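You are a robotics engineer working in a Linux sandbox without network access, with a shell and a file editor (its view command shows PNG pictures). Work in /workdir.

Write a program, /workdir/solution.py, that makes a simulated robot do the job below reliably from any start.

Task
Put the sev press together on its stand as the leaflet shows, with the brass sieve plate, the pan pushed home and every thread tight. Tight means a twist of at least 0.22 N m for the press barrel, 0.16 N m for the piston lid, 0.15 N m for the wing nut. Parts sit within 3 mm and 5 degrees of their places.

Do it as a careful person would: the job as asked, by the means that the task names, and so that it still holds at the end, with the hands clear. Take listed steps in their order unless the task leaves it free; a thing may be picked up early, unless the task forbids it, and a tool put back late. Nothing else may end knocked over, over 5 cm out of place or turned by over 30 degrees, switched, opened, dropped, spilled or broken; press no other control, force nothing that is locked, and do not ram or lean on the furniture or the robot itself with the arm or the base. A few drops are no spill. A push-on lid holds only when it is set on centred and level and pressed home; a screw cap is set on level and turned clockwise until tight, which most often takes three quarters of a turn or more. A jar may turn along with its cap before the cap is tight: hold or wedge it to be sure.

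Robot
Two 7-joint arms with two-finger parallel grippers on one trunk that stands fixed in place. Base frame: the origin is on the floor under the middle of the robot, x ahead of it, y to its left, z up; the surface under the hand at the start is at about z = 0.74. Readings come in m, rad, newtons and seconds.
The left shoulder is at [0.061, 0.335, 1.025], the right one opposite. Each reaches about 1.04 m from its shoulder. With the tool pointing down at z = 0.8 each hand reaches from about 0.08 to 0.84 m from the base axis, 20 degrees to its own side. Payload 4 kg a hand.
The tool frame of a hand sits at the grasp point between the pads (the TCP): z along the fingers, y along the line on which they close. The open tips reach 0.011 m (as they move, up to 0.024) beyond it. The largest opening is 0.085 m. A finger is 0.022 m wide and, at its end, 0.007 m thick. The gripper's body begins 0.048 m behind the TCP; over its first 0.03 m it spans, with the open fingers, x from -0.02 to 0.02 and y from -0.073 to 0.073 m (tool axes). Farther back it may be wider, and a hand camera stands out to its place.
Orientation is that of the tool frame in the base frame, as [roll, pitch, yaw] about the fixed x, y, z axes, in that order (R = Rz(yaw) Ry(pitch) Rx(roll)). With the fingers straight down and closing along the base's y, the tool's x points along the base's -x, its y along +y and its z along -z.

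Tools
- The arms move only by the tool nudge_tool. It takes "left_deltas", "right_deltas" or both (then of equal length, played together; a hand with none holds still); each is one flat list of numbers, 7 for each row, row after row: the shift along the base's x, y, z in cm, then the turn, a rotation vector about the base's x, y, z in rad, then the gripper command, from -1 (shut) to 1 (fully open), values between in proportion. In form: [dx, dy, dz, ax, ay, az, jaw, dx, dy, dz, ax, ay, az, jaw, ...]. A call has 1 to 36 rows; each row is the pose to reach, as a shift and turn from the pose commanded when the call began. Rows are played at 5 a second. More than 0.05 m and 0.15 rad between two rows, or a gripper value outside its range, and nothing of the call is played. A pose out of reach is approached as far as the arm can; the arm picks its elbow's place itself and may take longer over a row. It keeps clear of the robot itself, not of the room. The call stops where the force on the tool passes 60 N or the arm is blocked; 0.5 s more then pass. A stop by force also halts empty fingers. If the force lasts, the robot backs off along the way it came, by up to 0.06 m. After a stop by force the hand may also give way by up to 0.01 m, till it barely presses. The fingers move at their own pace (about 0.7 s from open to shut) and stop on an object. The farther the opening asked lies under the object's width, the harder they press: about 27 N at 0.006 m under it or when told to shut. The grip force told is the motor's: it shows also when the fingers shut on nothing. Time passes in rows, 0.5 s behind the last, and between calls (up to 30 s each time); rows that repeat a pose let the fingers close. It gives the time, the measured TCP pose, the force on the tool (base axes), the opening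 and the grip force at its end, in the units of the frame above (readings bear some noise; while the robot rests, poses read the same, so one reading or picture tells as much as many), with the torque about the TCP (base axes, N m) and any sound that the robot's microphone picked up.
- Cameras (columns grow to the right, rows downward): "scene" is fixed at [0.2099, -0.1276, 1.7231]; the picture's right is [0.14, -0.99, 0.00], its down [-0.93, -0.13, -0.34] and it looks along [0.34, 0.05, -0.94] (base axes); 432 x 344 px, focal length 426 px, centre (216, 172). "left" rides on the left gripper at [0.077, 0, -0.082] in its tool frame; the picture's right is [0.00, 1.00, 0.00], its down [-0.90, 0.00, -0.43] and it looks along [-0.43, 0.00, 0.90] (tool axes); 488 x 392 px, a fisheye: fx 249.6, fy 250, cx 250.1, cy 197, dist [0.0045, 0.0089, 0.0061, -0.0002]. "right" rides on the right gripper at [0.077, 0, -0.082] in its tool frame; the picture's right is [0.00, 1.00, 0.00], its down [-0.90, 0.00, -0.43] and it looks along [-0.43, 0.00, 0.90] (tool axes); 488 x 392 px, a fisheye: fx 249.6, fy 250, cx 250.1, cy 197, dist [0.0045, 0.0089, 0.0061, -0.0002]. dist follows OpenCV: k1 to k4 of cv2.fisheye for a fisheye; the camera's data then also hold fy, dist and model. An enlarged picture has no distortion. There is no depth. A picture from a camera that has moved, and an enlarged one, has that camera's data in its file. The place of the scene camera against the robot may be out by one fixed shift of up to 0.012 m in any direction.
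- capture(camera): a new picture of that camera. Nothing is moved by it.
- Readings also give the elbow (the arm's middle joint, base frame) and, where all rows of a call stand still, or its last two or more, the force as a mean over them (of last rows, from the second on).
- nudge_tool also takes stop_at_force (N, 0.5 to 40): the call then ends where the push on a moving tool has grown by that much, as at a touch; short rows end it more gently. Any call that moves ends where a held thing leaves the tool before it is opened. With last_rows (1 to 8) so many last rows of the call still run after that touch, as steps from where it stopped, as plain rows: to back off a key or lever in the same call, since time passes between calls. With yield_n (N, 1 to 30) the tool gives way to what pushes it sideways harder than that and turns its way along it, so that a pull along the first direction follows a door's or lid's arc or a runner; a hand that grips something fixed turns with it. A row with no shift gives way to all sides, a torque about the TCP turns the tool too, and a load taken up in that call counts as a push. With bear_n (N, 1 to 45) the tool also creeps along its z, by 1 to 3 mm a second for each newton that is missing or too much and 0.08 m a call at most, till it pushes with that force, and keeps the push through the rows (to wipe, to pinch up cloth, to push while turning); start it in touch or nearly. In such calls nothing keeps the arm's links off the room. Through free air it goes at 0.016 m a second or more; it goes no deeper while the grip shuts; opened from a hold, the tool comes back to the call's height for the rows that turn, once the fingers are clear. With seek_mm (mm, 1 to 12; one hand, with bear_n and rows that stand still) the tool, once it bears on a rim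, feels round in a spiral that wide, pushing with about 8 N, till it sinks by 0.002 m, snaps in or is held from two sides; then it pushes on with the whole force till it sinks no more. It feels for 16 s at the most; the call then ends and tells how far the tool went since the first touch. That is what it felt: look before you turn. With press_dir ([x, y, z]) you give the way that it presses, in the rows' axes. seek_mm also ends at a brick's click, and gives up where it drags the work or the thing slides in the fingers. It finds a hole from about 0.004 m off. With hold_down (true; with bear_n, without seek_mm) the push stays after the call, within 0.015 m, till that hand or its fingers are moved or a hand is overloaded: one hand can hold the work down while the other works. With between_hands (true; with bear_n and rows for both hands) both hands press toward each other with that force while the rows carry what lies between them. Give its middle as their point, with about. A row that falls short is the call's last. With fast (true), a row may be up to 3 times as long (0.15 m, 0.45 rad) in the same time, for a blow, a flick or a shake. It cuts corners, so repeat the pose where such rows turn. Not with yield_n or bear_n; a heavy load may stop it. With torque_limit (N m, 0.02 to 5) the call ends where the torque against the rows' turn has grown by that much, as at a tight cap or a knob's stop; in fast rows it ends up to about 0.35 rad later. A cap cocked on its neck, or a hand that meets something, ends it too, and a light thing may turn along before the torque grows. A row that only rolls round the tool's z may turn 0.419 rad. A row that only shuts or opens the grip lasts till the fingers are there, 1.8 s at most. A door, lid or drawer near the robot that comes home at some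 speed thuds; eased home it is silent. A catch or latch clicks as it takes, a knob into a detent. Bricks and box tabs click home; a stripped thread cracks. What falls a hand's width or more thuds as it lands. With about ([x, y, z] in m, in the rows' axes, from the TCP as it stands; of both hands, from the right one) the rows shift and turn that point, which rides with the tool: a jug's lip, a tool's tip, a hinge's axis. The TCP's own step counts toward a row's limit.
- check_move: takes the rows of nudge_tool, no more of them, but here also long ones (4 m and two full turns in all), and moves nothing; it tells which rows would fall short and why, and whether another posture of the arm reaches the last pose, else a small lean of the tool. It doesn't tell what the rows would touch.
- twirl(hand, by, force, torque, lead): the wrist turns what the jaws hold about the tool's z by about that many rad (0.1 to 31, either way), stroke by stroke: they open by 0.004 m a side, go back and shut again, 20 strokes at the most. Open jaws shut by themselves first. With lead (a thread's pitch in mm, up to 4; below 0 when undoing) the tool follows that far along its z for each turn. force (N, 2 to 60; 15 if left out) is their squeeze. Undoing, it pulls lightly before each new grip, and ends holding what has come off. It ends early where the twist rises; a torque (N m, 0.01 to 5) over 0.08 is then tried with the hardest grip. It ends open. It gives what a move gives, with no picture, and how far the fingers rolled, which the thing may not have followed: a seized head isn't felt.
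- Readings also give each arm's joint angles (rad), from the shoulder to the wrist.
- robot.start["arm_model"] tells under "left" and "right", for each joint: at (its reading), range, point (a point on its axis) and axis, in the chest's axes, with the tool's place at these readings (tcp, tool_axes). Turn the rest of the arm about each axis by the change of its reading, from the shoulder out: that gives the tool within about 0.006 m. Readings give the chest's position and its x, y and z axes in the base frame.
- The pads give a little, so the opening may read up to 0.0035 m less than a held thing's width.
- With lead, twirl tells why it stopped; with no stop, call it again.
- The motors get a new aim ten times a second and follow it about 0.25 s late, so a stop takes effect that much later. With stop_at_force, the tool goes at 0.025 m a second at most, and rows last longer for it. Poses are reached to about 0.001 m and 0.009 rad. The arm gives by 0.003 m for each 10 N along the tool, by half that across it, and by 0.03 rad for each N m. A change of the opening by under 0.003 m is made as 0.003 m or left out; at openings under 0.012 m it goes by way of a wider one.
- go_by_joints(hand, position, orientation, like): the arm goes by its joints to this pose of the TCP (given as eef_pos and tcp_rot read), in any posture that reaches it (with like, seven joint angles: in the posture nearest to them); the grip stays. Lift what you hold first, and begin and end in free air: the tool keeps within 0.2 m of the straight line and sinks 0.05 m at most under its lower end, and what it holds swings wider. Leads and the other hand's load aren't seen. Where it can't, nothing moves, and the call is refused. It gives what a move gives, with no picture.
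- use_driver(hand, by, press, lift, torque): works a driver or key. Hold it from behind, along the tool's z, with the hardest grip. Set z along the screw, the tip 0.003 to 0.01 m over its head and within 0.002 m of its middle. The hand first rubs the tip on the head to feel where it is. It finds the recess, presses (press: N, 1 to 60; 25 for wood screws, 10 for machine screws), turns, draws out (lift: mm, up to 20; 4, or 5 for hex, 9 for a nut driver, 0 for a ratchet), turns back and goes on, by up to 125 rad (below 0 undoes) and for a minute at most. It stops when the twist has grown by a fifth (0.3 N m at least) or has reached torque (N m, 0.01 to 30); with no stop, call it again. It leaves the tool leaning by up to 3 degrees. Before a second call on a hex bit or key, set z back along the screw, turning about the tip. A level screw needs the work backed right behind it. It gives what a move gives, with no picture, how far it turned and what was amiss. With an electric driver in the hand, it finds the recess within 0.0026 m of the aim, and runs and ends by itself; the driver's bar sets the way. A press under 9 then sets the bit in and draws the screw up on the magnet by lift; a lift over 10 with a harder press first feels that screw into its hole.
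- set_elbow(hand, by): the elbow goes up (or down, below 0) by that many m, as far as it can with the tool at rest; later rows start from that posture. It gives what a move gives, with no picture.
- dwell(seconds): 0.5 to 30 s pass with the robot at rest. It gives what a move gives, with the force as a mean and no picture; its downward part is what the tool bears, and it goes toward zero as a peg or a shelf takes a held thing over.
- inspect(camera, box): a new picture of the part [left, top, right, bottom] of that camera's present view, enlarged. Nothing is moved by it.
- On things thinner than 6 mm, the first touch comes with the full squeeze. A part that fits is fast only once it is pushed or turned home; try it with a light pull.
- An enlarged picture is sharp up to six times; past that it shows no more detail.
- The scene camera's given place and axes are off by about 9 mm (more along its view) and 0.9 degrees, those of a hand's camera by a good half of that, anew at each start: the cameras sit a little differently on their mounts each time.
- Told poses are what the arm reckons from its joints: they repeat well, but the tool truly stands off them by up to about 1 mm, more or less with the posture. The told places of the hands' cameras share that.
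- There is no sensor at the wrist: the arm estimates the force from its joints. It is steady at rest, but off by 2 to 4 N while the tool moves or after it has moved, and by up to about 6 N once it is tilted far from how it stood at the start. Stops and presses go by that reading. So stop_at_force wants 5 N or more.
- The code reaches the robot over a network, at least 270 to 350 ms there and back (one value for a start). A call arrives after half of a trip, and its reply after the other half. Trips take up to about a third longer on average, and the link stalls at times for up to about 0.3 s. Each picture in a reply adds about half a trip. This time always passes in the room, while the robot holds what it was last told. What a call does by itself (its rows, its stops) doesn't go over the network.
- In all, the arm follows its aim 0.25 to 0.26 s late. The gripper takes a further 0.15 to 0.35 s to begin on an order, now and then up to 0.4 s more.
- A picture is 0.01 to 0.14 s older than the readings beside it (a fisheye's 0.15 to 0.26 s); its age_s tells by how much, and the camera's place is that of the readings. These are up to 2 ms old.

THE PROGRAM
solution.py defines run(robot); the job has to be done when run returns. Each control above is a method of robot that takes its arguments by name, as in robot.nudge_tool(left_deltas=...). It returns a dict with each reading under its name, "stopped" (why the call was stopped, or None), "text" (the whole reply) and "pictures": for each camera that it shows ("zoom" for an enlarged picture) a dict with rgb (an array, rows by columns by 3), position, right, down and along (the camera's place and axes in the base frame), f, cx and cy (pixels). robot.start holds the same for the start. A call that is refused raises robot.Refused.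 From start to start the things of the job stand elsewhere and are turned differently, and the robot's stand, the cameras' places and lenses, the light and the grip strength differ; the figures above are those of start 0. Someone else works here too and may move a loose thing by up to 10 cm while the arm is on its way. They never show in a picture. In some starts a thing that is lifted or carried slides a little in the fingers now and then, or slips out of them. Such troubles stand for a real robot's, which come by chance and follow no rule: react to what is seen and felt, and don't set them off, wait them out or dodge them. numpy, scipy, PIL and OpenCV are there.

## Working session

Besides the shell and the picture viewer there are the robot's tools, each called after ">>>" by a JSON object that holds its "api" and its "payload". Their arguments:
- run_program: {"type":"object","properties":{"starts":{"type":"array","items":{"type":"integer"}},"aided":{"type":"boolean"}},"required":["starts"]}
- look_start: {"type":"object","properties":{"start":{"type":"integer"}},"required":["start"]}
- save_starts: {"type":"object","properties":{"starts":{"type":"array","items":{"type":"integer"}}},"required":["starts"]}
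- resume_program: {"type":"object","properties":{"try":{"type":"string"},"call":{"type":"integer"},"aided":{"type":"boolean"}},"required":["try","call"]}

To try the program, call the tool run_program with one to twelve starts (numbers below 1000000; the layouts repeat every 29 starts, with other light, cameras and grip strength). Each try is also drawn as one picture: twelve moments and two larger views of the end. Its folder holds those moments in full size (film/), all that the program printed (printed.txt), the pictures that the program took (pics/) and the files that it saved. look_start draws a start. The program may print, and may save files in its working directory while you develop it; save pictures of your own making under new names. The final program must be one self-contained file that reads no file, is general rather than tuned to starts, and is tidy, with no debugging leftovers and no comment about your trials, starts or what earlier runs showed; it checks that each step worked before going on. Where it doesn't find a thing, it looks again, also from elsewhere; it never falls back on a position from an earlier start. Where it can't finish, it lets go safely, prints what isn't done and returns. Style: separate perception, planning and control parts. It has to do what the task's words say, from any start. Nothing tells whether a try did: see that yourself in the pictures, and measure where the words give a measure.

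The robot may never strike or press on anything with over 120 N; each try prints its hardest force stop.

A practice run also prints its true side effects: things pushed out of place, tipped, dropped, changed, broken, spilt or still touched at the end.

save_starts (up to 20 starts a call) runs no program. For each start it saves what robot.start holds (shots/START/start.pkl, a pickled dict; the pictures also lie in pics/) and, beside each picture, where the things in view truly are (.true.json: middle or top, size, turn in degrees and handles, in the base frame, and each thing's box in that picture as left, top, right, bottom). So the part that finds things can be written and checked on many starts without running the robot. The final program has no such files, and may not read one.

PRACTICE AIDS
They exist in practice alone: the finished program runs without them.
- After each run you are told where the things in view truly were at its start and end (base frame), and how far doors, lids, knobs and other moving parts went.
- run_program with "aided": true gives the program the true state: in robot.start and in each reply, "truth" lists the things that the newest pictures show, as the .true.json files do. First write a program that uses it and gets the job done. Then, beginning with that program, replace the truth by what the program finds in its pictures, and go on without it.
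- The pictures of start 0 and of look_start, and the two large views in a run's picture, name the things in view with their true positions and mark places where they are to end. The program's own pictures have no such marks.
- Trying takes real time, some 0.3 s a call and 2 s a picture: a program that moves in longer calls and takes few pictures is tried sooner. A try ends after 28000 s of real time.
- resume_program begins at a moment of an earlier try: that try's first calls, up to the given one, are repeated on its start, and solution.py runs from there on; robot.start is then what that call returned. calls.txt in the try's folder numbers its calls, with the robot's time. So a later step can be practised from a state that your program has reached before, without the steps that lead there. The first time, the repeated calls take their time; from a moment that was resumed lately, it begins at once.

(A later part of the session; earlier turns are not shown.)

```bash
cd /workdir; cat > lst.py <<'E'
import json,glob,pickle
T={}
for s in range(29):
    d={}
    for f in glob.glob(f'shots/{s}/pics/*.true.json'):
        for t in json.load(open(f))['things']: d[t['name']]=t
    T[s]=d
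names=sorted({n for s in T for n in T[s]})
for n in names:
    print('==',n)
    for s in T:
        t=T[s].get(n)
        if t: print(s,{k:v for k,v in t.items() if k not in('name','box')}.values().__repr__()[12:])
        else: print(s,None)
for s in range(29):
    d=pickle.load(open(f'shots/{s}/start.pkl','rb'))
    print(s,d['left_eef_pos'],d['right_eef_pos'],d['left_joint angles'],d['right_joint angles'],d['pictures']['left']['f'],d['pictures']['left']['rgb'].shape)
E
python3 lst.py
```

```text
== barrel board
0 [[0.602, -0.274, 0.748], [0.2, 0.2, 0.017], -87.0, 0, [0.74, 0.757]])
1 [[0.606, -0.28, 0.748], [0.2, 0.2, 0.017], -90.0, 0, [0.74, 0.757]])
2 None
3 [[0.706, -0.13, 0.748], [0.2, 0.2, 0.017], -90.0, 0, [0.74, 0.757]])
4 [[0.591, -0.186, 0.748], [0.2, 0.2, 0.017], -84.0, 0, [0.74, 0.757]])
5 [[0.606, -0.28, 0.748], [0.2, 0.2, 0.017], -90.0, 0, [0.74, 0.757]])
6 [[0.611, -0.176, 0.748], [0.2, 0.2, 0.017], -93.0, 0, [0.74, 0.757]])
7 [[0.656, -0.28, 0.748], [0.2, 0.2, 0.017], -90.0, 0, [0.74, 0.757]])
8 [[0.652, -0.289, 0.748], [0.2, 0.2, 0.017], -93.0, 0, [0.74, 0.757]])
9 [[0.656, -0.33, 0.748], [0.2, 0.2, 0.017], -90.0, 0, [0.74, 0.757]])
10 [[0.656, -0.33, 0.748], [0.2, 0.2, 0.017], -90.0, 0, [0.74, 0.757]])
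11 [[0.657, -0.227, 0.748], [0.2, 0.2, 0.017], -87.0, 0, [0.74, 0.757]])
12 [[0.606, -0.18, 0.748], [0.2, 0.2, 0.017], -90.0, 0, [0.74, 0.757]])
13 [[0.606, -0.18, 0.748], [0.2, 0.2, 0.017], -90.0, 0, [0.74, 0.757]])
14 [[0.606, -0.23, 0.748], [0.2, 0.2, 0.017], -90.0, 0, [0.74, 0.757]])
15 [[0.606, -0.18, 0.748], [0.2, 0.2, 0.017], -90.0, 0, [0.74, 0.757]])
16 [[0.647, -0.234, 0.748], [0.2, 0.2, 0.017], -94.0, 0, [0.74, 0.757]])
17 [[0.756, -0.18, 0.748], [0.2, 0.2, 0.017], -90.0, 0, [0.74, 0.757]])
18 [[0.606, -0.28, 0.748], [0.2, 0.2, 0.017], -90.0, 0, [0.74, 0.757]])
19 [[0.656, -0.33, 0.748], [0.2, 0.2, 0.017], -90.0, 0, [0.74, 0.757]])
20 [[0.706, -0.13, 0.748], [0.2, 0.2, 0.017], -90.0, 0, [0.74, 0.757]])
21 [[0.706, -0.28, 0.748], [0.2, 0.2, 0.017], -90.0, 0, [0.74, 0.757]])
22 [[0.606, -0.18, 0.748], [0.2, 0.2, 0.017], -90.0, 0, [0.74, 0.757]])
23 [[0.654, -0.239, 0.748], [0.2, 0.2, 0.017], -91.0, 0, [0.74, 0.757]])
24 [[0.656, -0.14, 0.748], [0.2, 0.2, 0.017], -86.0, 0, [0.74, 0.757]])
25 [[0.706, -0.28, 0.748], [0.2, 0.2, 0.017], -90.0, 0, [0.74, 0.757]])
26 [[0.606, -0.228, 0.748], [0.2, 0.2, 0.017], -99.0, 0, [0.74, 0.757]])
27 [[0.606, -0.13, 0.748], [0.2, 0.2, 0.017], -90.0, 0, [0.74, 0.757]])
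28 [[0.656, -0.13, 0.748], [0.2, 0.2, 0.017], -90.0, 0, [0.74, 0.757]])
== brass sieve plate
0 [[0.603, 0.124, 0.759], [0.049, 0.049, 0.003], -95.0, 0, [0.758, 0.761]])
1 [[0.606, 0.11, 0.759], [0.049, 0.049, 0.003], -90.0, 0, [0.758, 0.761]])
2 [[0.706, 0.21, 0.759], [0.049, 0.049, 0.003], -90.0, 0, [0.758, 0.761]])
3 [[0.706, 0.26, 0.759], [0.049, 0.049, 0.003], -90.0, 0, [0.758, 0.761]])
4 [[0.606, 0.21, 0.759], [0.049, 0.049, 0.003], -90.0, 0, [0.758, 0.761]])
5 [[0.604, 0.12, 0.759], [0.049, 0.049, 0.003], -92.0, 0, [0.758, 0.761]])
6 [[0.602, 0.216, 0.759], [0.049, 0.049, 0.003], -92.0, 0, [0.758, 0.761]])
7 [[0.65, 0.116, 0.759], [0.049, 0.049, 0.003], -93.0, 0, [0.758, 0.761]])
8 [[0.656, 0.11, 0.759], [0.049, 0.049, 0.003], -90.0, 0, [0.758, 0.761]])
9 [[0.64, 0.054, 0.759], [0.049, 0.049, 0.003], -96.0, 0, [0.758, 0.761]])
10 [[0.639, 0.06, 0.759], [0.049, 0.049, 0.003], -91.0, 0, [0.758, 0.761]])
11 [[0.655, 0.146, 0.759], [0.049, 0.049, 0.003], -89.0, 0, [0.758, 0.761]])
12 [[0.606, 0.21, 0.759], [0.049, 0.049, 0.003], -90.0, 0, [0.758, 0.761]])
13 [[0.605, 0.215, 0.759], [0.049, 0.049, 0.003], -87.0, 0, [0.758, 0.761]])
14 [[0.606, 0.16, 0.759], [0.049, 0.049, 0.003], -90.0, 0, [0.758, 0.761]])
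15 [[0.596, 0.205, 0.759], [0.049, 0.049, 0.003], -94.0, 0, [0.758, 0.761]])
16 [[0.656, 0.16, 0.759], [0.049, 0.049, 0.003], -90.0, 0, [0.758, 0.761]])
17 [[0.748, 0.205, 0.759], [0.049, 0.049, 0.003], -88.0, 0, [0.758, 0.761]])
18 [[0.607, 0.114, 0.759], [0.049, 0.049, 0.003], -90.0, 0, [0.758, 0.761]])
19 [[0.659, 0.082, 0.759], [0.049, 0.049, 0.003], -102.0, 0, [0.758, 0.761]])
20 [[0.701, 0.261, 0.759], [0.049, 0.049, 0.003], -91.0, 0, [0.758, 0.761]])
21 [[0.706, 0.11, 0.759], [0.049, 0.049, 0.003], -90.0, 0, [0.758, 0.761]])
22 [[0.607, 0.196, 0.759], [0.049, 0.049, 0.003], -86.0, 0, [0.758, 0.761]])
23 [[0.653, 0.171, 0.759], [0.049, 0.049, 0.003], -91.0, 0, [0.758, 0.761]])
24 [[0.656, 0.26, 0.759], [0.049, 0.049, 0.003], -90.0, 0, [0.758, 0.761]])
25 [[0.71, 0.109, 0.759], [0.049, 0.049, 0.003], -91.0, 0, [0.758, 0.761]])
26 [[0.606, 0.16, 0.759], [0.049, 0.049, 0.003], -90.0, 0, [0.758, 0.761]])
27 [[0.61, 0.249, 0.759], [0.049, 0.049, 0.003], -90.0, 0, [0.758, 0.761]])
28 [[0.658, 0.255, 0.759], [0.049, 0.049, 0.003], -94.0, 0, [0.758, 0.761]])
== catch pan
0 [[0.666, 0.234, 0.771], [0.081, 0.104, 0.042], -95.0, 0, [0.75, 0.792]])
1 [[0.659, 0.225, 0.771], [0.081, 0.104, 0.042], -90.0, 0, [0.75, 0.792]])
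2 [[0.786, 0.332, 0.771], [0.081, 0.104, 0.042], -153.0, 0, [0.75, 0.792]])
3 [[0.759, 0.375, 0.771], [0.081, 0.104, 0.042], -90.0, 0, [0.75, 0.792]])
4 [[0.659, 0.325, 0.771], [0.081, 0.104, 0.042], -90.0, 0, [0.75, 0.792]])
5 [[0.661, 0.233, 0.771], [0.081, 0.104, 0.042], -92.0, 0, [0.75, 0.792]])
6 [[0.66, 0.329, 0.771], [0.081, 0.104, 0.042], -92.0, 0, [0.75, 0.792]])
7 [[0.719, 0.216, 0.771], [0.081, 0.104, 0.042], -121.0, 0, [0.75, 0.792]])
8 [[0.709, 0.225, 0.771], [0.081, 0.104, 0.042], -90.0, 0, [0.75, 0.792]])
9 [[0.705, 0.163, 0.771], [0.081, 0.104, 0.042], -96.0, 0, [0.75, 0.792]])
10 [[0.695, 0.174, 0.771], [0.081, 0.104, 0.042], -91.0, 0, [0.75, 0.792]])
11 [[0.706, 0.262, 0.771], [0.081, 0.104, 0.042], -89.0, 0, [0.75, 0.792]])
12 [[0.659, 0.325, 0.771], [0.081, 0.104, 0.042], -90.0, 0, [0.75, 0.792]])
13 [[0.679, 0.331, 0.771], [0.081, 0.104, 0.042], -151.0, 0, [0.75, 0.792]])
14 [[0.659, 0.275, 0.771], [0.081, 0.104, 0.042], -90.0, 0, [0.75, 0.792]])
15 [[0.657, 0.316, 0.771], [0.081, 0.104, 0.042], -94.0, 0, [0.75, 0.792]])
16 [[0.709, 0.275, 0.771], [0.081, 0.104, 0.042], -90.0, 0, [0.75, 0.792]])
17 [[0.797, 0.322, 0.771], [0.081, 0.104, 0.042], -88.0, 0, [0.75, 0.792]])
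18 [[0.661, 0.228, 0.771], [0.081, 0.104, 0.042], -90.0, 0, [0.75, 0.792]])
19 [[0.735, 0.183, 0.771], [0.081, 0.104, 0.042], -102.0, 0, [0.75, 0.792]])
20 [[0.757, 0.375, 0.771], [0.081, 0.104, 0.042], -91.0, 0, [0.75, 0.792]])
21 [[0.759, 0.225, 0.771], [0.081, 0.104, 0.042], -90.0, 0, [0.75, 0.792]])
22 [[0.633, 0.321, 0.771], [0.081, 0.104, 0.042], 56.0, 0, [0.75, 0.792]])
23 [[0.707, 0.273, 0.771], [0.081, 0.104, 0.042], -116.0, 0, [0.75, 0.792]])
24 [[0.709, 0.375, 0.771], [0.081, 0.104, 0.042], -90.0, 0, [0.75, 0.792]])
25 [[0.781, 0.219, 0.771], [0.081, 0.104, 0.042], -24.0, 0, [0.75, 0.792]])
26 [[0.659, 0.275, 0.771], [0.081, 0.104, 0.042], -90.0, 0, [0.75, 0.792]])
27 [[0.663, 0.364, 0.771], [0.081, 0.104, 0.042], -90.0, 0, [0.75, 0.792]])
28 [[0.718, 0.367, 0.771], [0.081, 0.104, 0.042], -94.0, 0, [0.75, 0.792]])
== crank
0 [[0.507, -0.415, 0.759], [0.081, 0.02, 0.038], -22.0, 0, [0.74, 0.778]])
1 [[0.541, -0.258, 0.776], [0.081, 0.02, 0.038], 42.0, 0, [0.757, 0.795]])
2 [[0.614, -0.137, 0.758], [0.081, 0.02, 0.038], 154.0, 90, [0.737, 0.779]])
3 [[0.651, -0.263, 0.764], [0.081, 0.02, 0.038], -90.0, 8, [0.74, 0.789]])
4 [[0.579, -0.202, 0.769], [0.081, 0.02, 0.038], -79.0, 0, [0.75, 0.788]])
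5 [[0.461, -0.341, 0.759], [0.081, 0.02, 0.038], 52.0, 0, [0.74, 0.778]])
6 [[0.534, -0.15, 0.774], [0.081, 0.02, 0.038], 158.0, 12, [0.747, 0.801]])
7 [[0.555, -0.263, 0.77], [0.081, 0.02, 0.038], -164.0, 16, [0.74, 0.8]])
8 [[0.598, -0.271, 0.776], [0.081, 0.02, 0.038], 151.0, 0, [0.757, 0.795]])
9 [[0.522, -0.286, 0.759], [0.081, 0.02, 0.038], -108.0, 0, [0.74, 0.778]])
10 [[0.538, -0.45, 0.759], [0.081, 0.02, 0.038], -27.0, 0, [0.74, 0.778]])
11 [[0.582, -0.259, 0.769], [0.081, 0.02, 0.038], 99.0, 0, [0.75, 0.788]])
12 [[0.568, -0.295, 0.765], [0.081, 0.02, 0.038], 155.0, 16, [0.74, 0.791]])
13 [[0.572, -0.298, 0.759], [0.081, 0.02, 0.038], -3.0, 0, [0.74, 0.778]])
14 [[0.525, -0.239, 0.769], [0.081, 0.02, 0.038], -179.0, 0, [0.75, 0.788]])
15 [[0.567, -0.191, 0.769], [0.081, 0.02, 0.038], 167.0, 0, [0.75, 0.788]])
16 [[0.518, -0.282, 0.765], [0.081, 0.02, 0.038], -27.0, 9, [0.74, 0.791]])
17 [[0.676, -0.298, 0.759], [0.081, 0.02, 0.038], 158.0, 0, [0.74, 0.778]])
18 [[0.5, -0.236, 0.768], [0.081, 0.02, 0.038], -17.0, 12, [0.741, 0.795]])
19 [[0.543, -0.436, 0.759], [0.081, 0.02, 0.038], -60.0, 0, [0.74, 0.778]])
20 [[0.6, -0.207, 0.756], [0.081, 0.02, 0.038], 169.0, 92, [0.737, 0.775]])
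21 [[0.718, -0.352, 0.769], [0.081, 0.02, 0.038], -84.0, 0, [0.75, 0.788]])
22 [[0.511, -0.201, 0.769], [0.081, 0.02, 0.038], 59.0, 0, [0.75, 0.788]])
23 [[0.553, -0.353, 0.766], [0.081, 0.02, 0.038], -135.0, 13, [0.739, 0.792]])
24 [[0.533, -0.215, 0.764], [0.081, 0.02, 0.038], 137.0, 10, [0.739, 0.789]])
25 [[0.641, -0.272, 0.777], [0.081, 0.02, 0.038], -51.0, 15, [0.749, 0.805]])
26 [[0.538, -0.255, 0.769], [0.081, 0.02, 0.038], 173.0, 0, [0.75, 0.788]])
27 [[0.468, -0.128, 0.759], [0.081, 0.02, 0.038], 75.0, 0, [0.74, 0.778]])
28 [[0.652, -0.094, 0.769], [0.081, 0.02, 0.038], 4.0, 0, [0.75, 0.788]])
== cup and plate board
0 [[0.619, 0.183, 0.749], [0.22, 0.22, 0.018], -95.0, 0, [0.74, 0.758]])
1 [[0.616, 0.17, 0.749], [0.22, 0.22, 0.018], -90.0, 0, [0.74, 0.758]])
2 [[0.716, 0.27, 0.749], [0.22, 0.22, 0.018], -90.0, 0, [0.74, 0.758]])
3 [[0.716, 0.32, 0.749], [0.22, 0.22, 0.018], -90.0, 0, [0.74, 0.758]])
4 [[0.616, 0.27, 0.749], [0.22, 0.22, 0.018], -90.0, 0, [0.74, 0.758]])
5 [[0.616, 0.179, 0.749], [0.22, 0.22, 0.018], -92.0, 0, [0.74, 0.758]])
6 [[0.614, 0.276, 0.749], [0.22, 0.22, 0.018], -92.0, 0, [0.74, 0.758]])
7 [[0.663, 0.175, 0.749], [0.22, 0.22, 0.018], -93.0, 0, [0.74, 0.758]])
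8 [[0.666, 0.17, 0.749], [0.22, 0.22, 0.018], -90.0, 0, [0.74, 0.758]])
9 [[0.656, 0.113, 0.749], [0.22, 0.22, 0.018], -96.0, 0, [0.74, 0.758]])
10 [[0.65, 0.12, 0.749], [0.22, 0.22, 0.018], -91.0, 0, [0.74, 0.758]])
11 [[0.664, 0.206, 0.749], [0.22, 0.22, 0.018], -89.0, 0, [0.74, 0.758]])
12 [[0.616, 0.27, 0.749], [0.22, 0.22, 0.018], -90.0, 0, [0.74, 0.758]])
13 [[0.612, 0.276, 0.749], [0.22, 0.22, 0.018], -87.0, 0, [0.74, 0.758]])
14 [[0.616, 0.22, 0.749], [0.22, 0.22, 0.018], -90.0, 0, [0.74, 0.758]])
15 [[0.611, 0.264, 0.749], [0.22, 0.22, 0.018], -94.0, 0, [0.74, 0.758]])
16 [[0.666, 0.22, 0.749], [0.22, 0.22, 0.018], -90.0, 0, [0.74, 0.758]])
17 None
18 [[0.617, 0.174, 0.749], [0.22, 0.22, 0.018], -90.0, 0, [0.74, 0.758]])
19 [[0.682, 0.138, 0.749], [0.22, 0.22, 0.018], -102.0, 0, [0.74, 0.758]])
20 None
21 None
22 [[0.613, 0.256, 0.749], [0.22, 0.22, 0.018], -86.0, 0, [0.74, 0.758]])
23 [[0.664, 0.231, 0.749], [0.22, 0.22, 0.018], -91.0, 0, [0.74, 0.758]])
24 None
25 [[0.722, 0.169, 0.749], [0.22, 0.22, 0.018], -91.0, 0, [0.74, 0.758]])
26 [[0.616, 0.22, 0.749], [0.22, 0.22, 0.018], -90.0, 0, [0.74, 0.758]])
27 [[0.62, 0.309, 0.749], [0.22, 0.22, 0.018], -90.0, 0, [0.74, 0.758]])
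28 [[0.672, 0.314, 0.749], [0.22, 0.22, 0.018], -94.0, 0, [0.74, 0.758]])
== lugged cup
0 [[0.514, 0.175, 0.762], [0.086, 0.058, 0.024], -169.0, 0, [0.75, 0.774]])
1 [[0.536, 0.232, 0.762], [0.086, 0.058, 0.024], -46.0, 0, [0.75, 0.774]])
2 [[0.621, 0.334, 0.762], [0.086, 0.058, 0.024], 42.0, 0, [0.75, 0.774]])
3 [[0.61, 0.3, 0.762], [0.086, 0.058, 0.024], 62.0, 0, [0.75, 0.774]])
4 [[0.519, 0.218, 0.762], [0.086, 0.058, 0.024], -73.0, 0, [0.75, 0.774]])
5 [[0.549, 0.221, 0.762], [0.086, 0.058, 0.024], -92.0, 0, [0.75, 0.774]])
6 [[0.514, 0.272, 0.762], [0.086, 0.058, 0.024], 56.0, 0, [0.75, 0.774]])
7 [[0.597, 0.219, 0.762], [0.086, 0.058, 0.024], -93.0, 0, [0.75, 0.774]])
8 [[0.556, 0.07, 0.759], [0.086, 0.058, 0.024], -23.0, 16, [0.734, 0.785]])
9 [[0.56, 0.144, 0.762], [0.086, 0.058, 0.024], 73.0, 0, [0.75, 0.774]])
10 [[0.557, 0.123, 0.762], [0.086, 0.058, 0.024], 0.0, 0, [0.75, 0.774]])
11 [[0.567, 0.249, 0.762], [0.086, 0.058, 0.024], -175.0, 0, [0.75, 0.774]])
12 [[0.548, 0.31, 0.762], [0.086, 0.058, 0.024], -90.0, 0, [0.75, 0.774]])
13 [[0.555, 0.331, 0.762], [0.086, 0.058, 0.024], -34.0, 0, [0.75, 0.774]])
14 [[0.511, 0.264, 0.762], [0.086, 0.058, 0.024], 175.0, 0, [0.75, 0.774]])
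15 [[0.517, 0.206, 0.762], [0.086, 0.058, 0.024], -102.0, 0, [0.75, 0.774]])
16 [[0.598, 0.26, 0.762], [0.086, 0.058, 0.024], -90.0, 0, [0.75, 0.774]])
17 [[0.661, 0.305, 0.762], [0.086, 0.058, 0.024], -11.0, 0, [0.75, 0.774]])
18 [[0.533, 0.2, 0.762], [0.086, 0.058, 0.024], 18.0, 0, [0.75, 0.774]])
19 [[0.572, 0.109, 0.762], [0.086, 0.058, 0.024], 59.0, 0, [0.75, 0.774]])
20 [[0.63, 0.355, 0.762], [0.086, 0.058, 0.024], 18.0, 0, [0.75, 0.774]])
21 [[0.605, 0.073, 0.76], [0.086, 0.058, 0.024], 123.0, 17, [0.738, 0.781]])
22 [[0.524, 0.246, 0.762], [0.086, 0.058, 0.024], 92.0, 0, [0.75, 0.774]])
23 [[0.596, 0.271, 0.762], [0.086, 0.058, 0.024], -91.0, 0, [0.75, 0.774]])
24 [[0.57, 0.235, 0.762], [0.086, 0.058, 0.024], -80.0, 0, [0.75, 0.774]])
25 [[0.664, 0.2, 0.762], [0.086, 0.058, 0.024], -73.0, 0, [0.75, 0.774]])
26 [[0.515, 0.257, 0.762], [0.086, 0.058, 0.024], -104.0, 0, [0.75, 0.774]])
27 [[0.523, 0.335, 0.762], [0.086, 0.058, 0.024], -93.0, 0, [0.75, 0.774]])
28 [[0.567, 0.23, 0.762], [0.086, 0.058, 0.024], -96.0, 0, [0.75, 0.774]])
== piston lid
0 [[0.672, -0.327, 0.779], [0.059, 0.059, 0.08], -161.0, 90, [0.75, 0.809]])
1 [[0.703, -0.357, 0.779], [0.059, 0.059, 0.08], -32.0, 90, [0.75, 0.809]])
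2 [[0.81, -0.252, 0.779], [0.059, 0.059, 0.08], -77.0, 90, [0.747, 0.812]])
3 [[0.725, -0.177, 0.779], [0.059, 0.059, 0.08], -127.0, 90, [0.75, 0.809]])
4 [[0.768, -0.226, 0.759], [0.059, 0.059, 0.08], 100.0, 115, [0.707, 0.811]])
5 [[0.721, -0.308, 0.779], [0.059, 0.059, 0.08], -43.0, 90, [0.75, 0.809]])
6 [[0.653, -0.228, 0.79], [0.059, 0.059, 0.08], -93.0, 0, [0.75, 0.829]])
7 [[0.744, -0.326, 0.779], [0.059, 0.059, 0.08], -7.0, 90, [0.75, 0.809]])
8 [[0.689, -0.322, 0.779], [0.059, 0.059, 0.08], 95.0, 90, [0.75, 0.809]])
9 [[0.769, -0.387, 0.779], [0.059, 0.059, 0.08], 50.0, 90, [0.75, 0.809]])
10 [[0.716, -0.426, 0.77], [0.059, 0.059, 0.08], -8.0, 90, [0.729, 0.81]])
11 [[0.738, -0.171, 0.779], [0.059, 0.059, 0.08], 129.0, 90, [0.75, 0.809]])
12 [[0.665, -0.236, 0.779], [0.059, 0.059, 0.08], 170.0, 90, [0.75, 0.809]])
13 [[0.674, -0.218, 0.779], [0.059, 0.059, 0.08], -177.0, 90, [0.75, 0.809]])
14 [[0.697, -0.236, 0.779], [0.059, 0.059, 0.08], 161.0, 90, [0.743, 0.816]])
15 [[0.654, -0.199, 0.779], [0.059, 0.059, 0.08], -13.0, 90, [0.747, 0.812]])
16 [[0.729, -0.285, 0.779], [0.059, 0.059, 0.08], 165.0, 90, [0.743, 0.816]])
17 [[0.782, -0.28, 0.769], [0.059, 0.059, 0.08], 93.0, 90, [0.74, 0.799]])
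18 [[0.671, -0.375, 0.779], [0.059, 0.059, 0.08], 23.0, 90, [0.75, 0.809]])
19 [[0.757, -0.412, 0.769], [0.059, 0.059, 0.08], -172.0, 90, [0.74, 0.799]])
20 [[0.752, -0.218, 0.779], [0.059, 0.059, 0.08], 169.0, 90, [0.742, 0.817]])
21 [[0.796, -0.304, 0.779], [0.059, 0.059, 0.08], -94.0, 90, [0.75, 0.809]])
22 [[0.688, -0.255, 0.779], [0.059, 0.059, 0.08], -68.0, 90, [0.749, 0.81]])
23 [[0.845, -0.2, 0.759], [0.059, 0.059, 0.08], -114.0, 114, [0.705, 0.813]])
24 [[0.681, -0.221, 0.779], [0.059, 0.059, 0.08], -31.0, 90, [0.743, 0.816]])
25 [[0.737, -0.302, 0.779], [0.059, 0.059, 0.08], -120.0, 90, [0.75, 0.809]])
26 [[0.698, -0.336, 0.779], [0.059, 0.059, 0.08], -3.0, 90, [0.75, 0.809]])
27 [[0.703, -0.213, 0.769], [0.059, 0.059, 0.08], 101.0, 90, [0.74, 0.799]])
28 [[0.656, -0.258, 0.77], [0.059, 0.059, 0.08], -139.0, 90, [0.737, 0.802]])
== press barrel
0 [[0.593, -0.174, 0.775], [0.05, 0.05, 0.075], 136.0, 90, [0.75, 0.8]])
1 [[0.705, -0.235, 0.775], [0.05, 0.05, 0.075], -179.0, 90, [0.75, 0.8]])
2 [[0.697, -0.102, 0.775], [0.05, 0.05, 0.075], -161.0, 90, [0.745, 0.804]])
3 [[0.76, -0.046, 0.775], [0.05, 0.05, 0.075], -133.0, 90, [0.75, 0.8]])
4 [[0.575, -0.116, 0.775], [0.05, 0.05, 0.075], 13.0, 90, [0.75, 0.8]])
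5 [[0.62, -0.191, 0.775], [0.05, 0.05, 0.075], -74.0, 90, [0.75, 0.8]])
6 [[0.674, -0.08, 0.775], [0.05, 0.05, 0.075], -18.0, 90, [0.75, 0.8]])
7 [[0.662, -0.209, 0.775], [0.05, 0.05, 0.075], -149.0, 90, [0.75, 0.8]])
8 [[0.706, -0.224, 0.775], [0.05, 0.05, 0.075], 108.0, 90, [0.75, 0.8]])
9 [[0.704, -0.255, 0.775], [0.05, 0.05, 0.075], 130.0, 90, [0.75, 0.8]])
10 [[0.653, -0.257, 0.775], [0.05, 0.05, 0.075], 178.0, 90, [0.75, 0.8]])
11 [[0.652, -0.181, 0.775], [0.05, 0.05, 0.075], -13.0, 90, [0.75, 0.8]])
12 [[0.672, -0.113, 0.775], [0.05, 0.05, 0.075], 25.0, 90, [0.75, 0.8]])
13 [[0.651, -0.13, 0.787], [0.05, 0.05, 0.075], -90.0, 0, [0.75, 0.825]])
14 [[0.642, -0.154, 0.775], [0.05, 0.05, 0.075], -78.0, 90, [0.745, 0.805]])
15 [[0.59, -0.089, 0.775], [0.05, 0.05, 0.075], 43.0, 90, [0.745, 0.804]])
16 [[0.782, -0.073, 0.765], [0.05, 0.05, 0.075], -129.0, 90, [0.74, 0.79]])
17 [[0.847, -0.158, 0.775], [0.05, 0.05, 0.075], -101.0, 90, [0.75, 0.8]])
18 [[0.65, -0.303, 0.775], [0.05, 0.05, 0.075], -170.0, 90, [0.75, 0.8]])
19 [[0.769, -0.299, 0.773], [0.05, 0.05, 0.075], -23.0, 77, [0.74, 0.805]])
20 [[0.795, -0.097, 0.775], [0.05, 0.05, 0.075], -46.0, 91, [0.745, 0.805]])
21 [[0.724, -0.212, 0.775], [0.05, 0.05, 0.075], -121.0, 90, [0.75, 0.8]])
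22 [[0.699, -0.107, 0.775], [0.05, 0.05, 0.075], -132.0, 89, [0.745, 0.804]])
23 [[0.643, -0.097, 0.765], [0.05, 0.05, 0.075], -30.0, 90, [0.734, 0.795]])
24 [[0.695, -0.107, 0.775], [0.05, 0.05, 0.075], 78.0, 90, [0.745, 0.805]])
25 [[0.803, -0.209, 0.775], [0.05, 0.05, 0.075], 116.0, 90, [0.75, 0.8]])
26 [[0.696, -0.167, 0.775], [0.05, 0.05, 0.075], 129.0, 90, [0.75, 0.8]])
27 [[0.667, -0.071, 0.775], [0.05, 0.05, 0.075], -119.0, 90, [0.75, 0.8]])
28 [[0.658, -0.034, 0.775], [0.05, 0.05, 0.075], -157.0, 89, [0.745, 0.804]])
== press leaflet
0 None
1 None
2 None
3 None
4 [[0.907, 0.095, 0.873], [0.42, 0.193, 0.265], -90.0, 0, [0.74, 1.005]])
5 None
6 [[0.884, -0.028, 0.873], [0.42, 0.193, 0.265], -94.0, 0, [0.74, 1.005]])
7 None
8 None
9 None
10 None
11 None
12 None
13 None
14 [[0.897, -0.056, 0.873], [0.42, 0.193, 0.265], -89.0, 0, [0.74, 1.005]])
15 None
16 None
17 None
18 [[0.888, -0.03, 0.873], [0.42, 0.193, 0.265], -91.0, 0, [0.74, 1.005]])
19 None
20 None
21 None
22 None
23 None
24 None
25 None
26 [[0.873, 0.01, 0.873], [0.42, 0.193, 0.265], -93.0, 0, [0.74, 1.005]])
27 None
28 None
== press stand
0 [[0.583, -0.035, 0.777], [0.14, 0.155, 0.074], -85.0, 0, [0.74, 0.814]])
1 [[0.652, -0.059, 0.777], [0.14, 0.155, 0.074], 17.0, 0, [0.74, 0.814]])
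2 [[0.642, 0.049, 0.777], [0.14, 0.155, 0.074], -112.0, 0, [0.74, 0.814]])
3 [[0.642, 0.105, 0.777], [0.14, 0.155, 0.074], -13.0, 0, [0.74, 0.814]])
4 [[0.671, 0.031, 0.777], [0.14, 0.155, 0.074], 92.0, 0, [0.74, 0.814]])
5 [[0.586, -0.045, 0.777], [0.14, 0.155, 0.074], -102.0, 0, [0.74, 0.814]])
6 [[0.561, 0.063, 0.777], [0.14, 0.155, 0.074], 81.0, 0, [0.74, 0.814]])
7 [[0.697, -0.066, 0.777], [0.14, 0.155, 0.074], -14.0, 0, [0.74, 0.814]])
8 [[0.612, -0.074, 0.777], [0.14, 0.155, 0.074], -76.0, 0, [0.74, 0.814]])
9 [[0.683, -0.105, 0.777], [0.14, 0.155, 0.074], -84.0, 0, [0.74, 0.814]])
10 [[0.591, -0.114, 0.777], [0.14, 0.155, 0.074], 89.0, 0, [0.74, 0.814]])
11 [[0.655, -0.01, 0.777], [0.14, 0.155, 0.074], -78.0, 0, [0.74, 0.814]])
12 [[0.643, 0.044, 0.777], [0.14, 0.155, 0.074], 123.0, 0, [0.74, 0.814]])
13 [[0.625, 0.042, 0.777], [0.14, 0.155, 0.074], -113.0, 0, [0.74, 0.814]])
14 [[0.675, -0.006, 0.777], [0.14, 0.155, 0.074], 120.0, 0, [0.74, 0.814]])
15 [[0.579, 0.054, 0.777], [0.14, 0.155, 0.074], -91.0, 0, [0.74, 0.814]])
16 [[0.639, 0.008, 0.777], [0.14, 0.155, 0.074], -92.0, 0, [0.74, 0.814]])
17 [[0.703, 0.045, 0.777], [0.14, 0.155, 0.074], 100.0, 0, [0.74, 0.814]])
18 [[0.65, -0.065, 0.777], [0.14, 0.155, 0.074], -22.0, 0, [0.74, 0.814]])
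19 [[0.69, -0.108, 0.777], [0.14, 0.155, 0.074], 8.0, 0, [0.74, 0.814]])
20 [[0.62, 0.088, 0.777], [0.14, 0.155, 0.074], -21.0, 0, [0.74, 0.814]])
21 [[0.712, -0.082, 0.777], [0.14, 0.155, 0.074], 1.0, 0, [0.74, 0.814]])
22 [[0.642, 0.044, 0.777], [0.14, 0.155, 0.074], -95.0, 0, [0.74, 0.814]])
23 [[0.554, -0.017, 0.777], [0.14, 0.155, 0.074], -96.0, 0, [0.74, 0.814]])
24 [[0.652, 0.081, 0.777], [0.14, 0.155, 0.074], -97.0, 0, [0.74, 0.814]])
25 [[0.682, -0.067, 0.777], [0.14, 0.155, 0.074], -83.0, 0, [0.74, 0.814]])
26 [[0.658, 0.005, 0.777], [0.14, 0.155, 0.074], 171.0, 0, [0.74, 0.814]])
27 [[0.626, 0.093, 0.777], [0.14, 0.155, 0.074], 104.0, 0, [0.74, 0.814]])
28 [[0.651, 0.09, 0.777], [0.14, 0.155, 0.074], -90.0, 0, [0.74, 0.814]])
== steel slot plate
0 [[0.678, 0.118, 0.759], [0.049, 0.049, 0.003], -95.0, 0, [0.758, 0.761]])
1 [[0.681, 0.11, 0.759], [0.049, 0.049, 0.003], -90.0, 0, [0.758, 0.761]])
2 [[0.781, 0.21, 0.759], [0.049, 0.049, 0.003], -90.0, 0, [0.758, 0.761]])
3 [[0.781, 0.26, 0.759], [0.049, 0.049, 0.003], -90.0, 0, [0.758, 0.761]])
4 [[0.681, 0.21, 0.759], [0.049, 0.049, 0.003], -90.0, 0, [0.758, 0.761]])
5 [[0.679, 0.117, 0.759], [0.049, 0.049, 0.003], -92.0, 0, [0.758, 0.761]])
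6 [[0.676, 0.213, 0.759], [0.049, 0.049, 0.003], -92.0, 0, [0.758, 0.761]])
7 [[0.725, 0.112, 0.759], [0.049, 0.049, 0.003], -93.0, 0, [0.758, 0.761]])
8 [[0.731, 0.11, 0.759], [0.049, 0.049, 0.003], -90.0, 0, [0.758, 0.761]])
9 [[0.714, 0.046, 0.759], [0.049, 0.049, 0.003], -96.0, 0, [0.758, 0.761]])
10 [[0.714, 0.058, 0.759], [0.049, 0.049, 0.003], -91.0, 0, [0.758, 0.761]])
11 [[0.73, 0.147, 0.759], [0.049, 0.049, 0.003], -89.0, 0, [0.758, 0.761]])
12 [[0.681, 0.21, 0.759], [0.049, 0.049, 0.003], -90.0, 0, [0.758, 0.761]])
13 [[0.68, 0.219, 0.759], [0.049, 0.049, 0.003], -87.0, 0, [0.758, 0.761]])
14 [[0.681, 0.16, 0.759], [0.049, 0.049, 0.003], -90.0, 0, [0.758, 0.761]])
15 [[0.671, 0.199, 0.759], [0.049, 0.049, 0.003], -94.0, 0, [0.758, 0.761]])
16 [[0.731, 0.16, 0.759], [0.049, 0.049, 0.003], -90.0, 0, [0.758, 0.761]])
17 None
18 [[0.682, 0.113, 0.759], [0.049, 0.049, 0.003], -90.0, 0, [0.758, 0.761]])
19 [[0.733, 0.066, 0.759], [0.049, 0.049, 0.003], -102.0, 0, [0.758, 0.761]])
20 None
21 None
22 [[0.682, 0.201, 0.759], [0.049, 0.049, 0.003], -86.0, 0, [0.758, 0.761]])
23 [[0.728, 0.17, 0.759], [0.049, 0.049, 0.003], -91.0, 0, [0.758, 0.761]])
24 None
25 None
26 [[0.681, 0.16, 0.759], [0.049, 0.049, 0.003], -90.0, 0, [0.758, 0.761]])
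27 [[0.685, 0.249, 0.759], [0.049, 0.049, 0.003], -90.0, 0, [0.758, 0.761]])
28 [[0.733, 0.25, 0.759], [0.049, 0.049, 0.003], -94.0, 0, [0.758, 0.761]])
== wing nut
0 [[0.605, -0.317, 0.757], [0.036, 0.015, 0.021], -98.0, 90, [0.75, 0.765]])
1 [[0.559, -0.402, 0.747], [0.036, 0.015, 0.021], 93.0, 90, [0.74, 0.755]])
2 [[0.622, -0.324, 0.747], [0.036, 0.015, 0.021], 25.0, 90, [0.74, 0.755]])
3 [[0.613, -0.269, 0.747], [0.036, 0.015, 0.021], -54.0, 90, [0.74, 0.755]])
4 [[0.586, -0.31, 0.747], [0.036, 0.015, 0.021], 133.0, 90, [0.74, 0.755]])
5 [[0.568, -0.314, 0.757], [0.036, 0.015, 0.021], 73.0, 90, [0.75, 0.765]])
6 [[0.499, -0.26, 0.749], [0.036, 0.015, 0.021], 162.0, 84, [0.734, 0.764]])
7 [[0.63, -0.361, 0.757], [0.036, 0.015, 0.021], -73.0, 90, [0.75, 0.765]])
8 [[0.654, -0.429, 0.747], [0.036, 0.015, 0.021], 146.0, 90, [0.74, 0.755]])
9 [[0.655, -0.483, 0.747], [0.036, 0.015, 0.021], 169.0, 90, [0.74, 0.755]])
10 [[0.541, -0.325, 0.747], [0.036, 0.015, 0.021], 75.0, 90, [0.74, 0.755]])
11 [[0.556, -0.373, 0.747], [0.036, 0.015, 0.021], 114.0, 90, [0.74, 0.755]])
12 [[0.47, -0.263, 0.747], [0.036, 0.015, 0.021], 107.0, 90, [0.74, 0.755]])
13 [[0.473, -0.139, 0.747], [0.036, 0.015, 0.021], 151.0, 90, [0.74, 0.755]])
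14 [[0.581, -0.345, 0.748], [0.036, 0.015, 0.021], 129.0, 87, [0.734, 0.761]])
15 [[0.507, -0.264, 0.757], [0.036, 0.015, 0.021], -43.0, 90, [0.745, 0.77]])
16 [[0.611, -0.283, 0.757], [0.036, 0.015, 0.021], -73.0, 90, [0.745, 0.77]])
17 [[0.708, -0.205, 0.757], [0.036, 0.015, 0.021], 171.0, 90, [0.745, 0.77]])
18 [[0.58, -0.424, 0.747], [0.036, 0.015, 0.021], 144.0, 90, [0.74, 0.755]])
19 [[0.631, -0.435, 0.749], [0.036, 0.015, 0.021], 156.0, 79, [0.733, 0.764]])
20 [[0.634, -0.243, 0.747], [0.036, 0.015, 0.021], -29.0, 120, [0.735, 0.759]])
21 [[0.637, -0.421, 0.747], [0.036, 0.015, 0.021], -103.0, 90, [0.74, 0.755]])
22 [[0.498, -0.314, 0.747], [0.036, 0.015, 0.021], -54.0, 90, [0.74, 0.755]])
23 [[0.542, -0.178, 0.752], [0.036, 0.015, 0.021], 9.0, 17, [0.736, 0.768]])
24 [[0.575, -0.16, 0.757], [0.036, 0.015, 0.021], -31.0, 90, [0.745, 0.77]])
25 [[0.643, -0.431, 0.747], [0.036, 0.015, 0.021], -158.0, 90, [0.74, 0.755]])
26 [[0.504, -0.305, 0.757], [0.036, 0.015, 0.021], 127.0, 90, [0.75, 0.765]])
27 [[0.557, -0.284, 0.747], [0.036, 0.015, 0.021], 137.0, 90, [0.74, 0.755]])
28 [[0.592, -0.169, 0.757], [0.036, 0.015, 0.021], -91.0, 90, [0.745, 0.77]])
0 [0.4456, 0.1115, 1.1019] [0.4229, -0.3422, 1.0931] [0.255, 0.34, -0.389, 1.293, 0.127, 1.532, 2.515] [2.053, -0.641, 1.347, 1.604, 0.627, 1.676, 2.457] 249.6 (392, 488, 3)
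1 [0.4454, 0.1104, 1.1046] [0.4377, -0.3224, 1.1034] [0.229, 0.346, -0.433, 1.281, 0.141, 1.545, 2.499] [-0.906, 0.517, -1.51, 1.478, 0.517, 1.621, 2.573] 249.6 (392, 488, 3)
2 [0.5114, 0.279, 1.0157] [0.4072, -0.2134, 1.0953] [-0.417, 0.501, -0.838, 1.471, 0.375, 1.335, 2.697] [-0.609, 0.351, -1.292, 1.536, 0.339, 1.508, 2.456] 249.6 (392, 488, 3)
3 [0.511, 0.1844, 1.0344] [0.5065, -0.1966, 1.0515] [-0.183, 0.536, -0.84, 1.358, 0.394, 1.419, 2.499] [-0.227, 0.513, -0.867, 1.344, 0.386, 1.457, 2.524] 249.6 (392, 488, 3)
4 [0.5154, 0.172, 1.0138] [0.4735, -0.2667, 1.0742] [-0.084, 0.532, -0.695, 1.379, 0.339, 1.353, 2.525] [-0.644, 0.604, -1.414, 1.442, 0.599, 1.587, 2.417] 249.6 (392, 488, 3)
5 [0.52, 0.1572, 1.0278] [0.4465, -0.3096, 1.0985] [-0.058, 0.552, -0.724, 1.311, 0.36, 1.41, 2.496] [-0.836, 0.517, -1.456, 1.466, 0.513, 1.606, 2.559] 249.6 (392, 488, 3)
6 [0.4868, 0.2404, 1.0343] [0.5085, -0.1943, 1.0082] [-0.099, 0.354, -0.431, 1.497, 0.15, 1.323, 2.794] [-0.23, 0.552, -0.869, 1.44, 0.426, 1.344, 2.48] 249.6 (392, 488, 3)
7 [0.5324, 0.1075, 1.0266] [0.491, -0.2335, 1.0098] [0.103, 0.607, -0.637, 1.19, 0.349, 1.449, 2.447] [-0.461, 0.588, -1.131, 1.524, 0.538, 1.37, 2.429] 249.6 (392, 488, 3)
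8 [0.4448, 0.1158, 1.0578] [0.4858, -0.3966, 1.0127] [0.126, 0.37, -0.559, 1.422, 0.195, 1.403, 2.457] [0.443, 0.394, 0.864, 1.6, -0.311, 1.288, -2.67] 249.6 (392, 488, 3)
9 [0.4486, 0.1012, 1.0355] [0.4804, -0.4023, 0.9999] [0.145, 0.414, -0.581, 1.442, 0.229, 1.353, 2.405] [0.459, 0.412, 0.915, 1.642, -0.342, 1.258, -2.62] 249.6 (392, 488, 3)
10 [0.3745, 0.0315, 1.0443] [0.4243, -0.4297, 1.0857] [0.443, 0.344, -0.443, 1.482, 0.147, 1.349, 2.246] [0.661, 0.264, 1.216, 1.585, -0.248, 1.464, -2.571] 249.6 (392, 488, 3)
11 [0.4935, 0.228, 1.0054] [0.4923, -0.2311, 1.0282] [-0.344, 0.508, -0.899, 1.525, 0.405, 1.304, 2.541] [-0.367, 0.494, -0.932, 1.478, 0.4, 1.37, 2.553] 249.6 (392, 488, 3)
12 [0.4988, 0.2156, 1.0314] [0.5056, -0.2015, 1.0276] [-0.422, 0.634, -1.21, 1.433, 0.59, 1.475, 2.367] [-0.295, 0.559, -0.97, 1.41, 0.459, 1.408, 2.463] 249.6 (392, 488, 3)
13 [0.4889, 0.2371, 1.0511] [0.476, -0.2622, 1.0465] [-0.461, 0.534, -1.119, 1.435, 0.478, 1.468, 2.492] [-0.518, 0.456, -1.037, 1.504, 0.394, 1.405, 2.606] 249.6 (392, 488, 3)
14 [0.5251, 0.1403, 0.9988] [0.4082, -0.2112, 1.0853] [-0.017, 0.595, -0.71, 1.335, 0.384, 1.347, 2.45] [-0.393, 0.227, -0.899, 1.564, 0.18, 1.436, 2.621] 249.6 (392, 488, 3)
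15 [0.4383, 0.1386, 1.0897] [0.4905, -0.2342, 1.0252] [0.12, 0.307, -0.487, 1.389, 0.143, 1.48, 2.539] [-0.482, 0.597, -1.187, 1.491, 0.553, 1.428, 2.417] 249.6 (392, 488, 3)
16 [0.4364, 0.1452, 1.0485] [0.4767, -0.26, 1.057] [0.147, 0.304, -0.419, 1.518, 0.126, 1.346, 2.564] [-0.609, 0.588, -1.333, 1.471, 0.571, 1.522, 2.435] 249.6 (392, 488, 3)
17 [0.4321, 0.1573, 1.0958] [0.4688, -0.2751, 1.0464] [-0.157, 0.335, -0.846, 1.408, 0.25, 1.508, 2.466] [-0.686, 0.625, -1.419, 1.531, 0.618, 1.515, 2.403] 249.6 (392, 488, 3)
18 [0.533, 0.1057, 1.0097] [0.4316, -0.3304, 1.1025] [0.136, 0.606, -0.567, 1.229, 0.316, 1.395, 2.466] [2.105, -0.613, 1.396, 1.553, 0.607, 1.684, 2.473] 249.6 (392, 488, 3)
19 [0.5417, 0.0416, 1.0967] [0.4547, -0.2975, 1.0993] [0.394, 0.663, -0.37, 0.787, 0.227, 1.721, 2.485] [-0.768, 0.504, -1.389, 1.436, 0.496, 1.602, 2.56] 249.6 (392, 488, 3)
20 [0.4159, 0.1976, 1.0881] [0.5059, -0.1983, 1.0158] [-0.038, 0.195, -0.483, 1.529, 0.091, 1.44, 2.691] [-0.284, 0.569, -0.963, 1.433, 0.468, 1.381, 2.45] 249.6 (392, 488, 3)
21 [0.4523, 0.0821, 1.0988] [0.55, -0.396, 1.0081] [0.347, 0.387, -0.34, 1.227, 0.127, 1.548, 2.473] [0.51, 0.684, 1.21, 1.393, -0.635, 1.489, -2.471] 249.6 (392, 488, 3)
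22 [0.4133, 0.2003, 1.0788] [0.5068, -0.197, 1.019] [-0.094, 0.197, -0.546, 1.564, 0.103, 1.41, 2.683] [-0.272, 0.564, -0.948, 1.421, 0.457, 1.388, 2.459] 249.6 (392, 488, 3)
23 [0.5285, 0.1264, 1.0284] [0.5452, -0.3669, 1.0171] [0.075, 0.571, -0.606, 1.234, 0.316, 1.428, 2.492] [0.464, 0.548, 0.92, 1.398, -0.435, 1.405, -2.686] 249.6 (392, 488, 3)
24 [0.4371, 0.145, 1.0905] [0.424, -0.1773, 1.1051] [0.087, 0.3, -0.513, 1.398, 0.147, 1.482, 2.545] [-0.234, 0.29, -0.86, 1.431, 0.22, 1.518, 2.527] 249.6 (392, 488, 3)
25 [0.4379, 0.1391, 1.0855] [0.4406, -0.3185, 1.0862] [-0.059, 0.356, -0.766, 1.4, 0.243, 1.482, 2.445] [-0.89, 0.562, -1.538, 1.52, 0.562, 1.595, 2.517] 249.6 (392, 488, 3)
26 [0.5293, 0.1222, 1.0301] [0.4536, -0.2995, 1.0823] [0.11, 0.567, -0.557, 1.222, 0.29, 1.431, 2.508] [-0.791, 0.552, -1.454, 1.491, 0.552, 1.576, 2.505] 249.6 (392, 488, 3)
27 [0.4987, 0.2146, 1.0236] [0.4919, -0.2293, 1.0359] [-0.38, 0.579, -1.077, 1.452, 0.51, 1.41, 2.435] [-0.372, 0.494, -0.953, 1.459, 0.403, 1.395, 2.55] 249.6 (392, 488, 3)
28 [0.5046, 0.2021, 1.0203] [0.4989, -0.2156, 1.0086] [-0.239, 0.52, -0.845, 1.431, 0.389, 1.363, 2.524] [-0.34, 0.55, -0.97, 1.489, 0.459, 1.342, 2.478] 249.6 (392, 488, 3)
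```

```bash
cd /workdir; cat > solution.py <<'E'
import numpy as np, os, sys
from scipy.spatial.transform import Rotation as Rot
def pose(r,h): return np.array(r[h+'_eef_pos']), Rot.from_euler('xyz',r[h+'_tcp_rot'])
def move(robot,r,h,p,R,jaw=1):
    p0,R0=pose(r,h)
    d=np.array(p)-p0; rv=(R*R0.inv()).as_rotvec()
    n=int(max(np.linalg.norm(d)/0.045,np.linalg.norm(rv)/0.14))+1
    rows=[]
    for i in range(1,n+1): rows+=list(d*100*i/n)+list(rv*i/n)+[jaw]
    return robot.nudge_tool(**{h+'_deltas':[float(x) for x in rows]})
def run(robot):
    print(os.getcwd(), sys.path, dir(robot))
    r=robot.start
    D=Rot.from_euler('xyz',[np.pi,0,np.pi])
    r=move(robot,r,'left',[0.62,0.0,1.05],Rot.from_rotvec([0,-0.5,0])*D)
    print(r['text']); print(r.keys(), r['pictures'].keys())
    r=robot.capture(camera='left')
    print(r['text']); print(r.keys())
    for box in ([100,60,400,300],[130,80,250,176],[250,80,370,176],[130,170,250,266],[250,170,370,266]):
        z=robot.inspect(camera='left',box=box)
        print(z['text']); print({k:(v if k!='rgb' else v.shape) for k,v in z['pictures']['zoom'].items()})
E
```

```text
(no output)
```

>>> {"api": "run_program", "payload": {"starts": [0], "aided": true}}

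```text
start 0: the program ran to its end; ended at 5 s after 7 calls; force stops 0; side effects: none; picture: runs/004_start0/film.png
truly, at the start (base frame, m): press stand middle [0.583, -0.035, 0.777], turned -85.0 degrees; catch pan middle [0.666, 0.234, 0.771], turned -95.0 degrees; lugged cup middle [0.514, 0.175, 0.762], turned -169.0 degrees; brass sieve plate middle [0.603, 0.124, 0.759], turned -95.0 degrees; crank middle [0.507, -0.415, 0.759], turned -22.0 degrees; press barrel middle [0.593, -0.174, 0.775], turned 136.0 degrees; piston lid middle [0.672, -0.327, 0.779], turned -161.0 degrees; wing nut middle [0.605, -0.317, 0.757], turned -98.0 degrees; barrel board middle [0.602, -0.274, 0.748], turned -87.0 degrees; cup and plate board middle [0.619, 0.183, 0.749], turned -95.0 degrees; steel slot plate middle [0.678, 0.118, 0.759], turned -95.0 degrees
truly, at the end (base frame, m): press stand middle [0.583, -0.035, 0.777], turned -85.0 degrees; catch pan middle [0.666, 0.234, 0.771], turned -95.0 degrees; lugged cup middle [0.514, 0.175, 0.762], turned -169.0 degrees; brass sieve plate middle [0.603, 0.124, 0.759], turned -95.0 degrees; crank middle [0.507, -0.415, 0.759], turned -22.0 degrees; press barrel middle [0.593, -0.174, 0.775], turned 136.0 degrees; piston lid middle [0.672, -0.327, 0.779], turned -161.0 degrees; wing nut middle [0.605, -0.317, 0.757], turned -98.0 degrees; steel slot plate middle [0.678, 0.118, 0.759], turned -95.0 degrees; press leaflet middle [0.873, -0.041, 0.873], turned -92.0 degrees; cup and plate board middle [0.619, 0.183, 0.749], turned -95.0 degrees; barrel board middle [0.602, -0.274, 0.748], turned -87.0 degrees
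ght_contact_force: [0.1, 0.4, -0.3]
right_ft_torque: [-0.04, -0.02, -0.01]
right_opening: 0.0853
right_grasp_force: 0.0
right_joint angles: [2.054, -0.641, 1.347, 1.604, 0.627, 1.676, 2.457]
right_elbow: [0.1839, -0.544, 1.3661]
left joints allow a turn about the tool's z of: [1.047, -6.109]
chest position: [-0.0, -0.0, 1.0246]
chest axes: [[1.0, -0.0001, 0.0], [0.0001, 1.0, 0.0], [0.0, 0.0, 1.0]]
dict_keys(['stopped', 'text', 'clock', 'left_eef_pos', 'left_tcp_rot', 'left_contact_force', 'left_ft_torque', 'left_opening', 'left_grasp_force', 'left_joint angles', 'left_elbow', 'right_eef_pos', 'right_tcp_rot', 'right_contact_force', 'right_ft_torque', 'right_opening', 'right_grasp_force', 'right_joint angles', 'right_elbow', "left joints allow a turn about the tool's z of", 'chest position', 'chest axes', 'truth', 'pictures']) dict_keys([])
taken
dict_keys(['stopped', 'text', 'taken', 'truth', 'pictures'])
1.27 times; it has an f, cx and cy of its own
{'position': array([5.1220e-01, 4.0000e-04, 1.0837e+00]), 'right': array([ 3.9e-03,  1.0e+00, -3.0e-04]), 'down': array([ 0.5888, -0.002 ,  0.8083]), 'along': array([ 0.8083, -0.0032, -0.5887]), 'f': 316.6, 'cx': 244.0, 'cy': 275.9, 'age_s': 0.228, 'rgb': (488, 488, 3)}
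3.46 times; it has an f, cx and cy of its own
{'position': array([5.1220e-01, 3.0000e-04, 1.0838e+00]), 'right': array([ 3.8e-03,  1.0e+00, -4.0e-04]), 'down': array([ 0.5888, -0.0019,  0.8083]), 'along': array([ 0.8083, -0.0032, -0.5887]), 'f': 863.4, 'cx': 488.3, 'cy': 517.8, 'age_s': 0.242, 'rgb': (488, 488, 3)}
3.46 times; it has an f, cx and cy of its own
{'position': array([5.1220e-01, 3.0000e-04, 1.0837e+00]), 'right': array([ 3.8e-03,  1.0e+00, -3.0e-04]), 'down': array([ 0.5889, -0.002 ,  0.8082]), 'along': array([ 0.8082, -0.0032, -0.5888]), 'f': 863.4, 'cx': 0.3, 'cy': 517.8, 'age_s': 0.231, 'rgb': (488, 488, 3)}
3.65 times; it has an f, cx and cy of its own
{'position': array([5.1220e-01, 3.0000e-04, 1.0837e+00]), 'right': array([ 3.8e-03,  1.0e+00, -3.0e-04]), 'down': array([ 0.5889, -0.002 ,  0.8082]), 'along': array([ 0.8082, -0.0032, -0.5888]), 'f': 912.0, 'cx': 488.3, 'cy': 157.2, 'age_s': 0.245, 'rgb': (488, 488, 3)}
3.65 times; it has an f, cx and cy of its own
{'position': array([5.1220e-01, 3.0000e-04, 1.0837e+00]), 'right': array([ 3.8e-03,  1.0e+00, -3.0e-04]), 'down': array([ 0.5889, -0.002 ,  0.8082]), 'along': array([ 0.8082, -0.0032, -0.5888]), 'f': 912.0, 'cx': 0.3, 'cy': 157.2, 'age_s': 0.228, 'rgb': (488, 488, 3)}
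```

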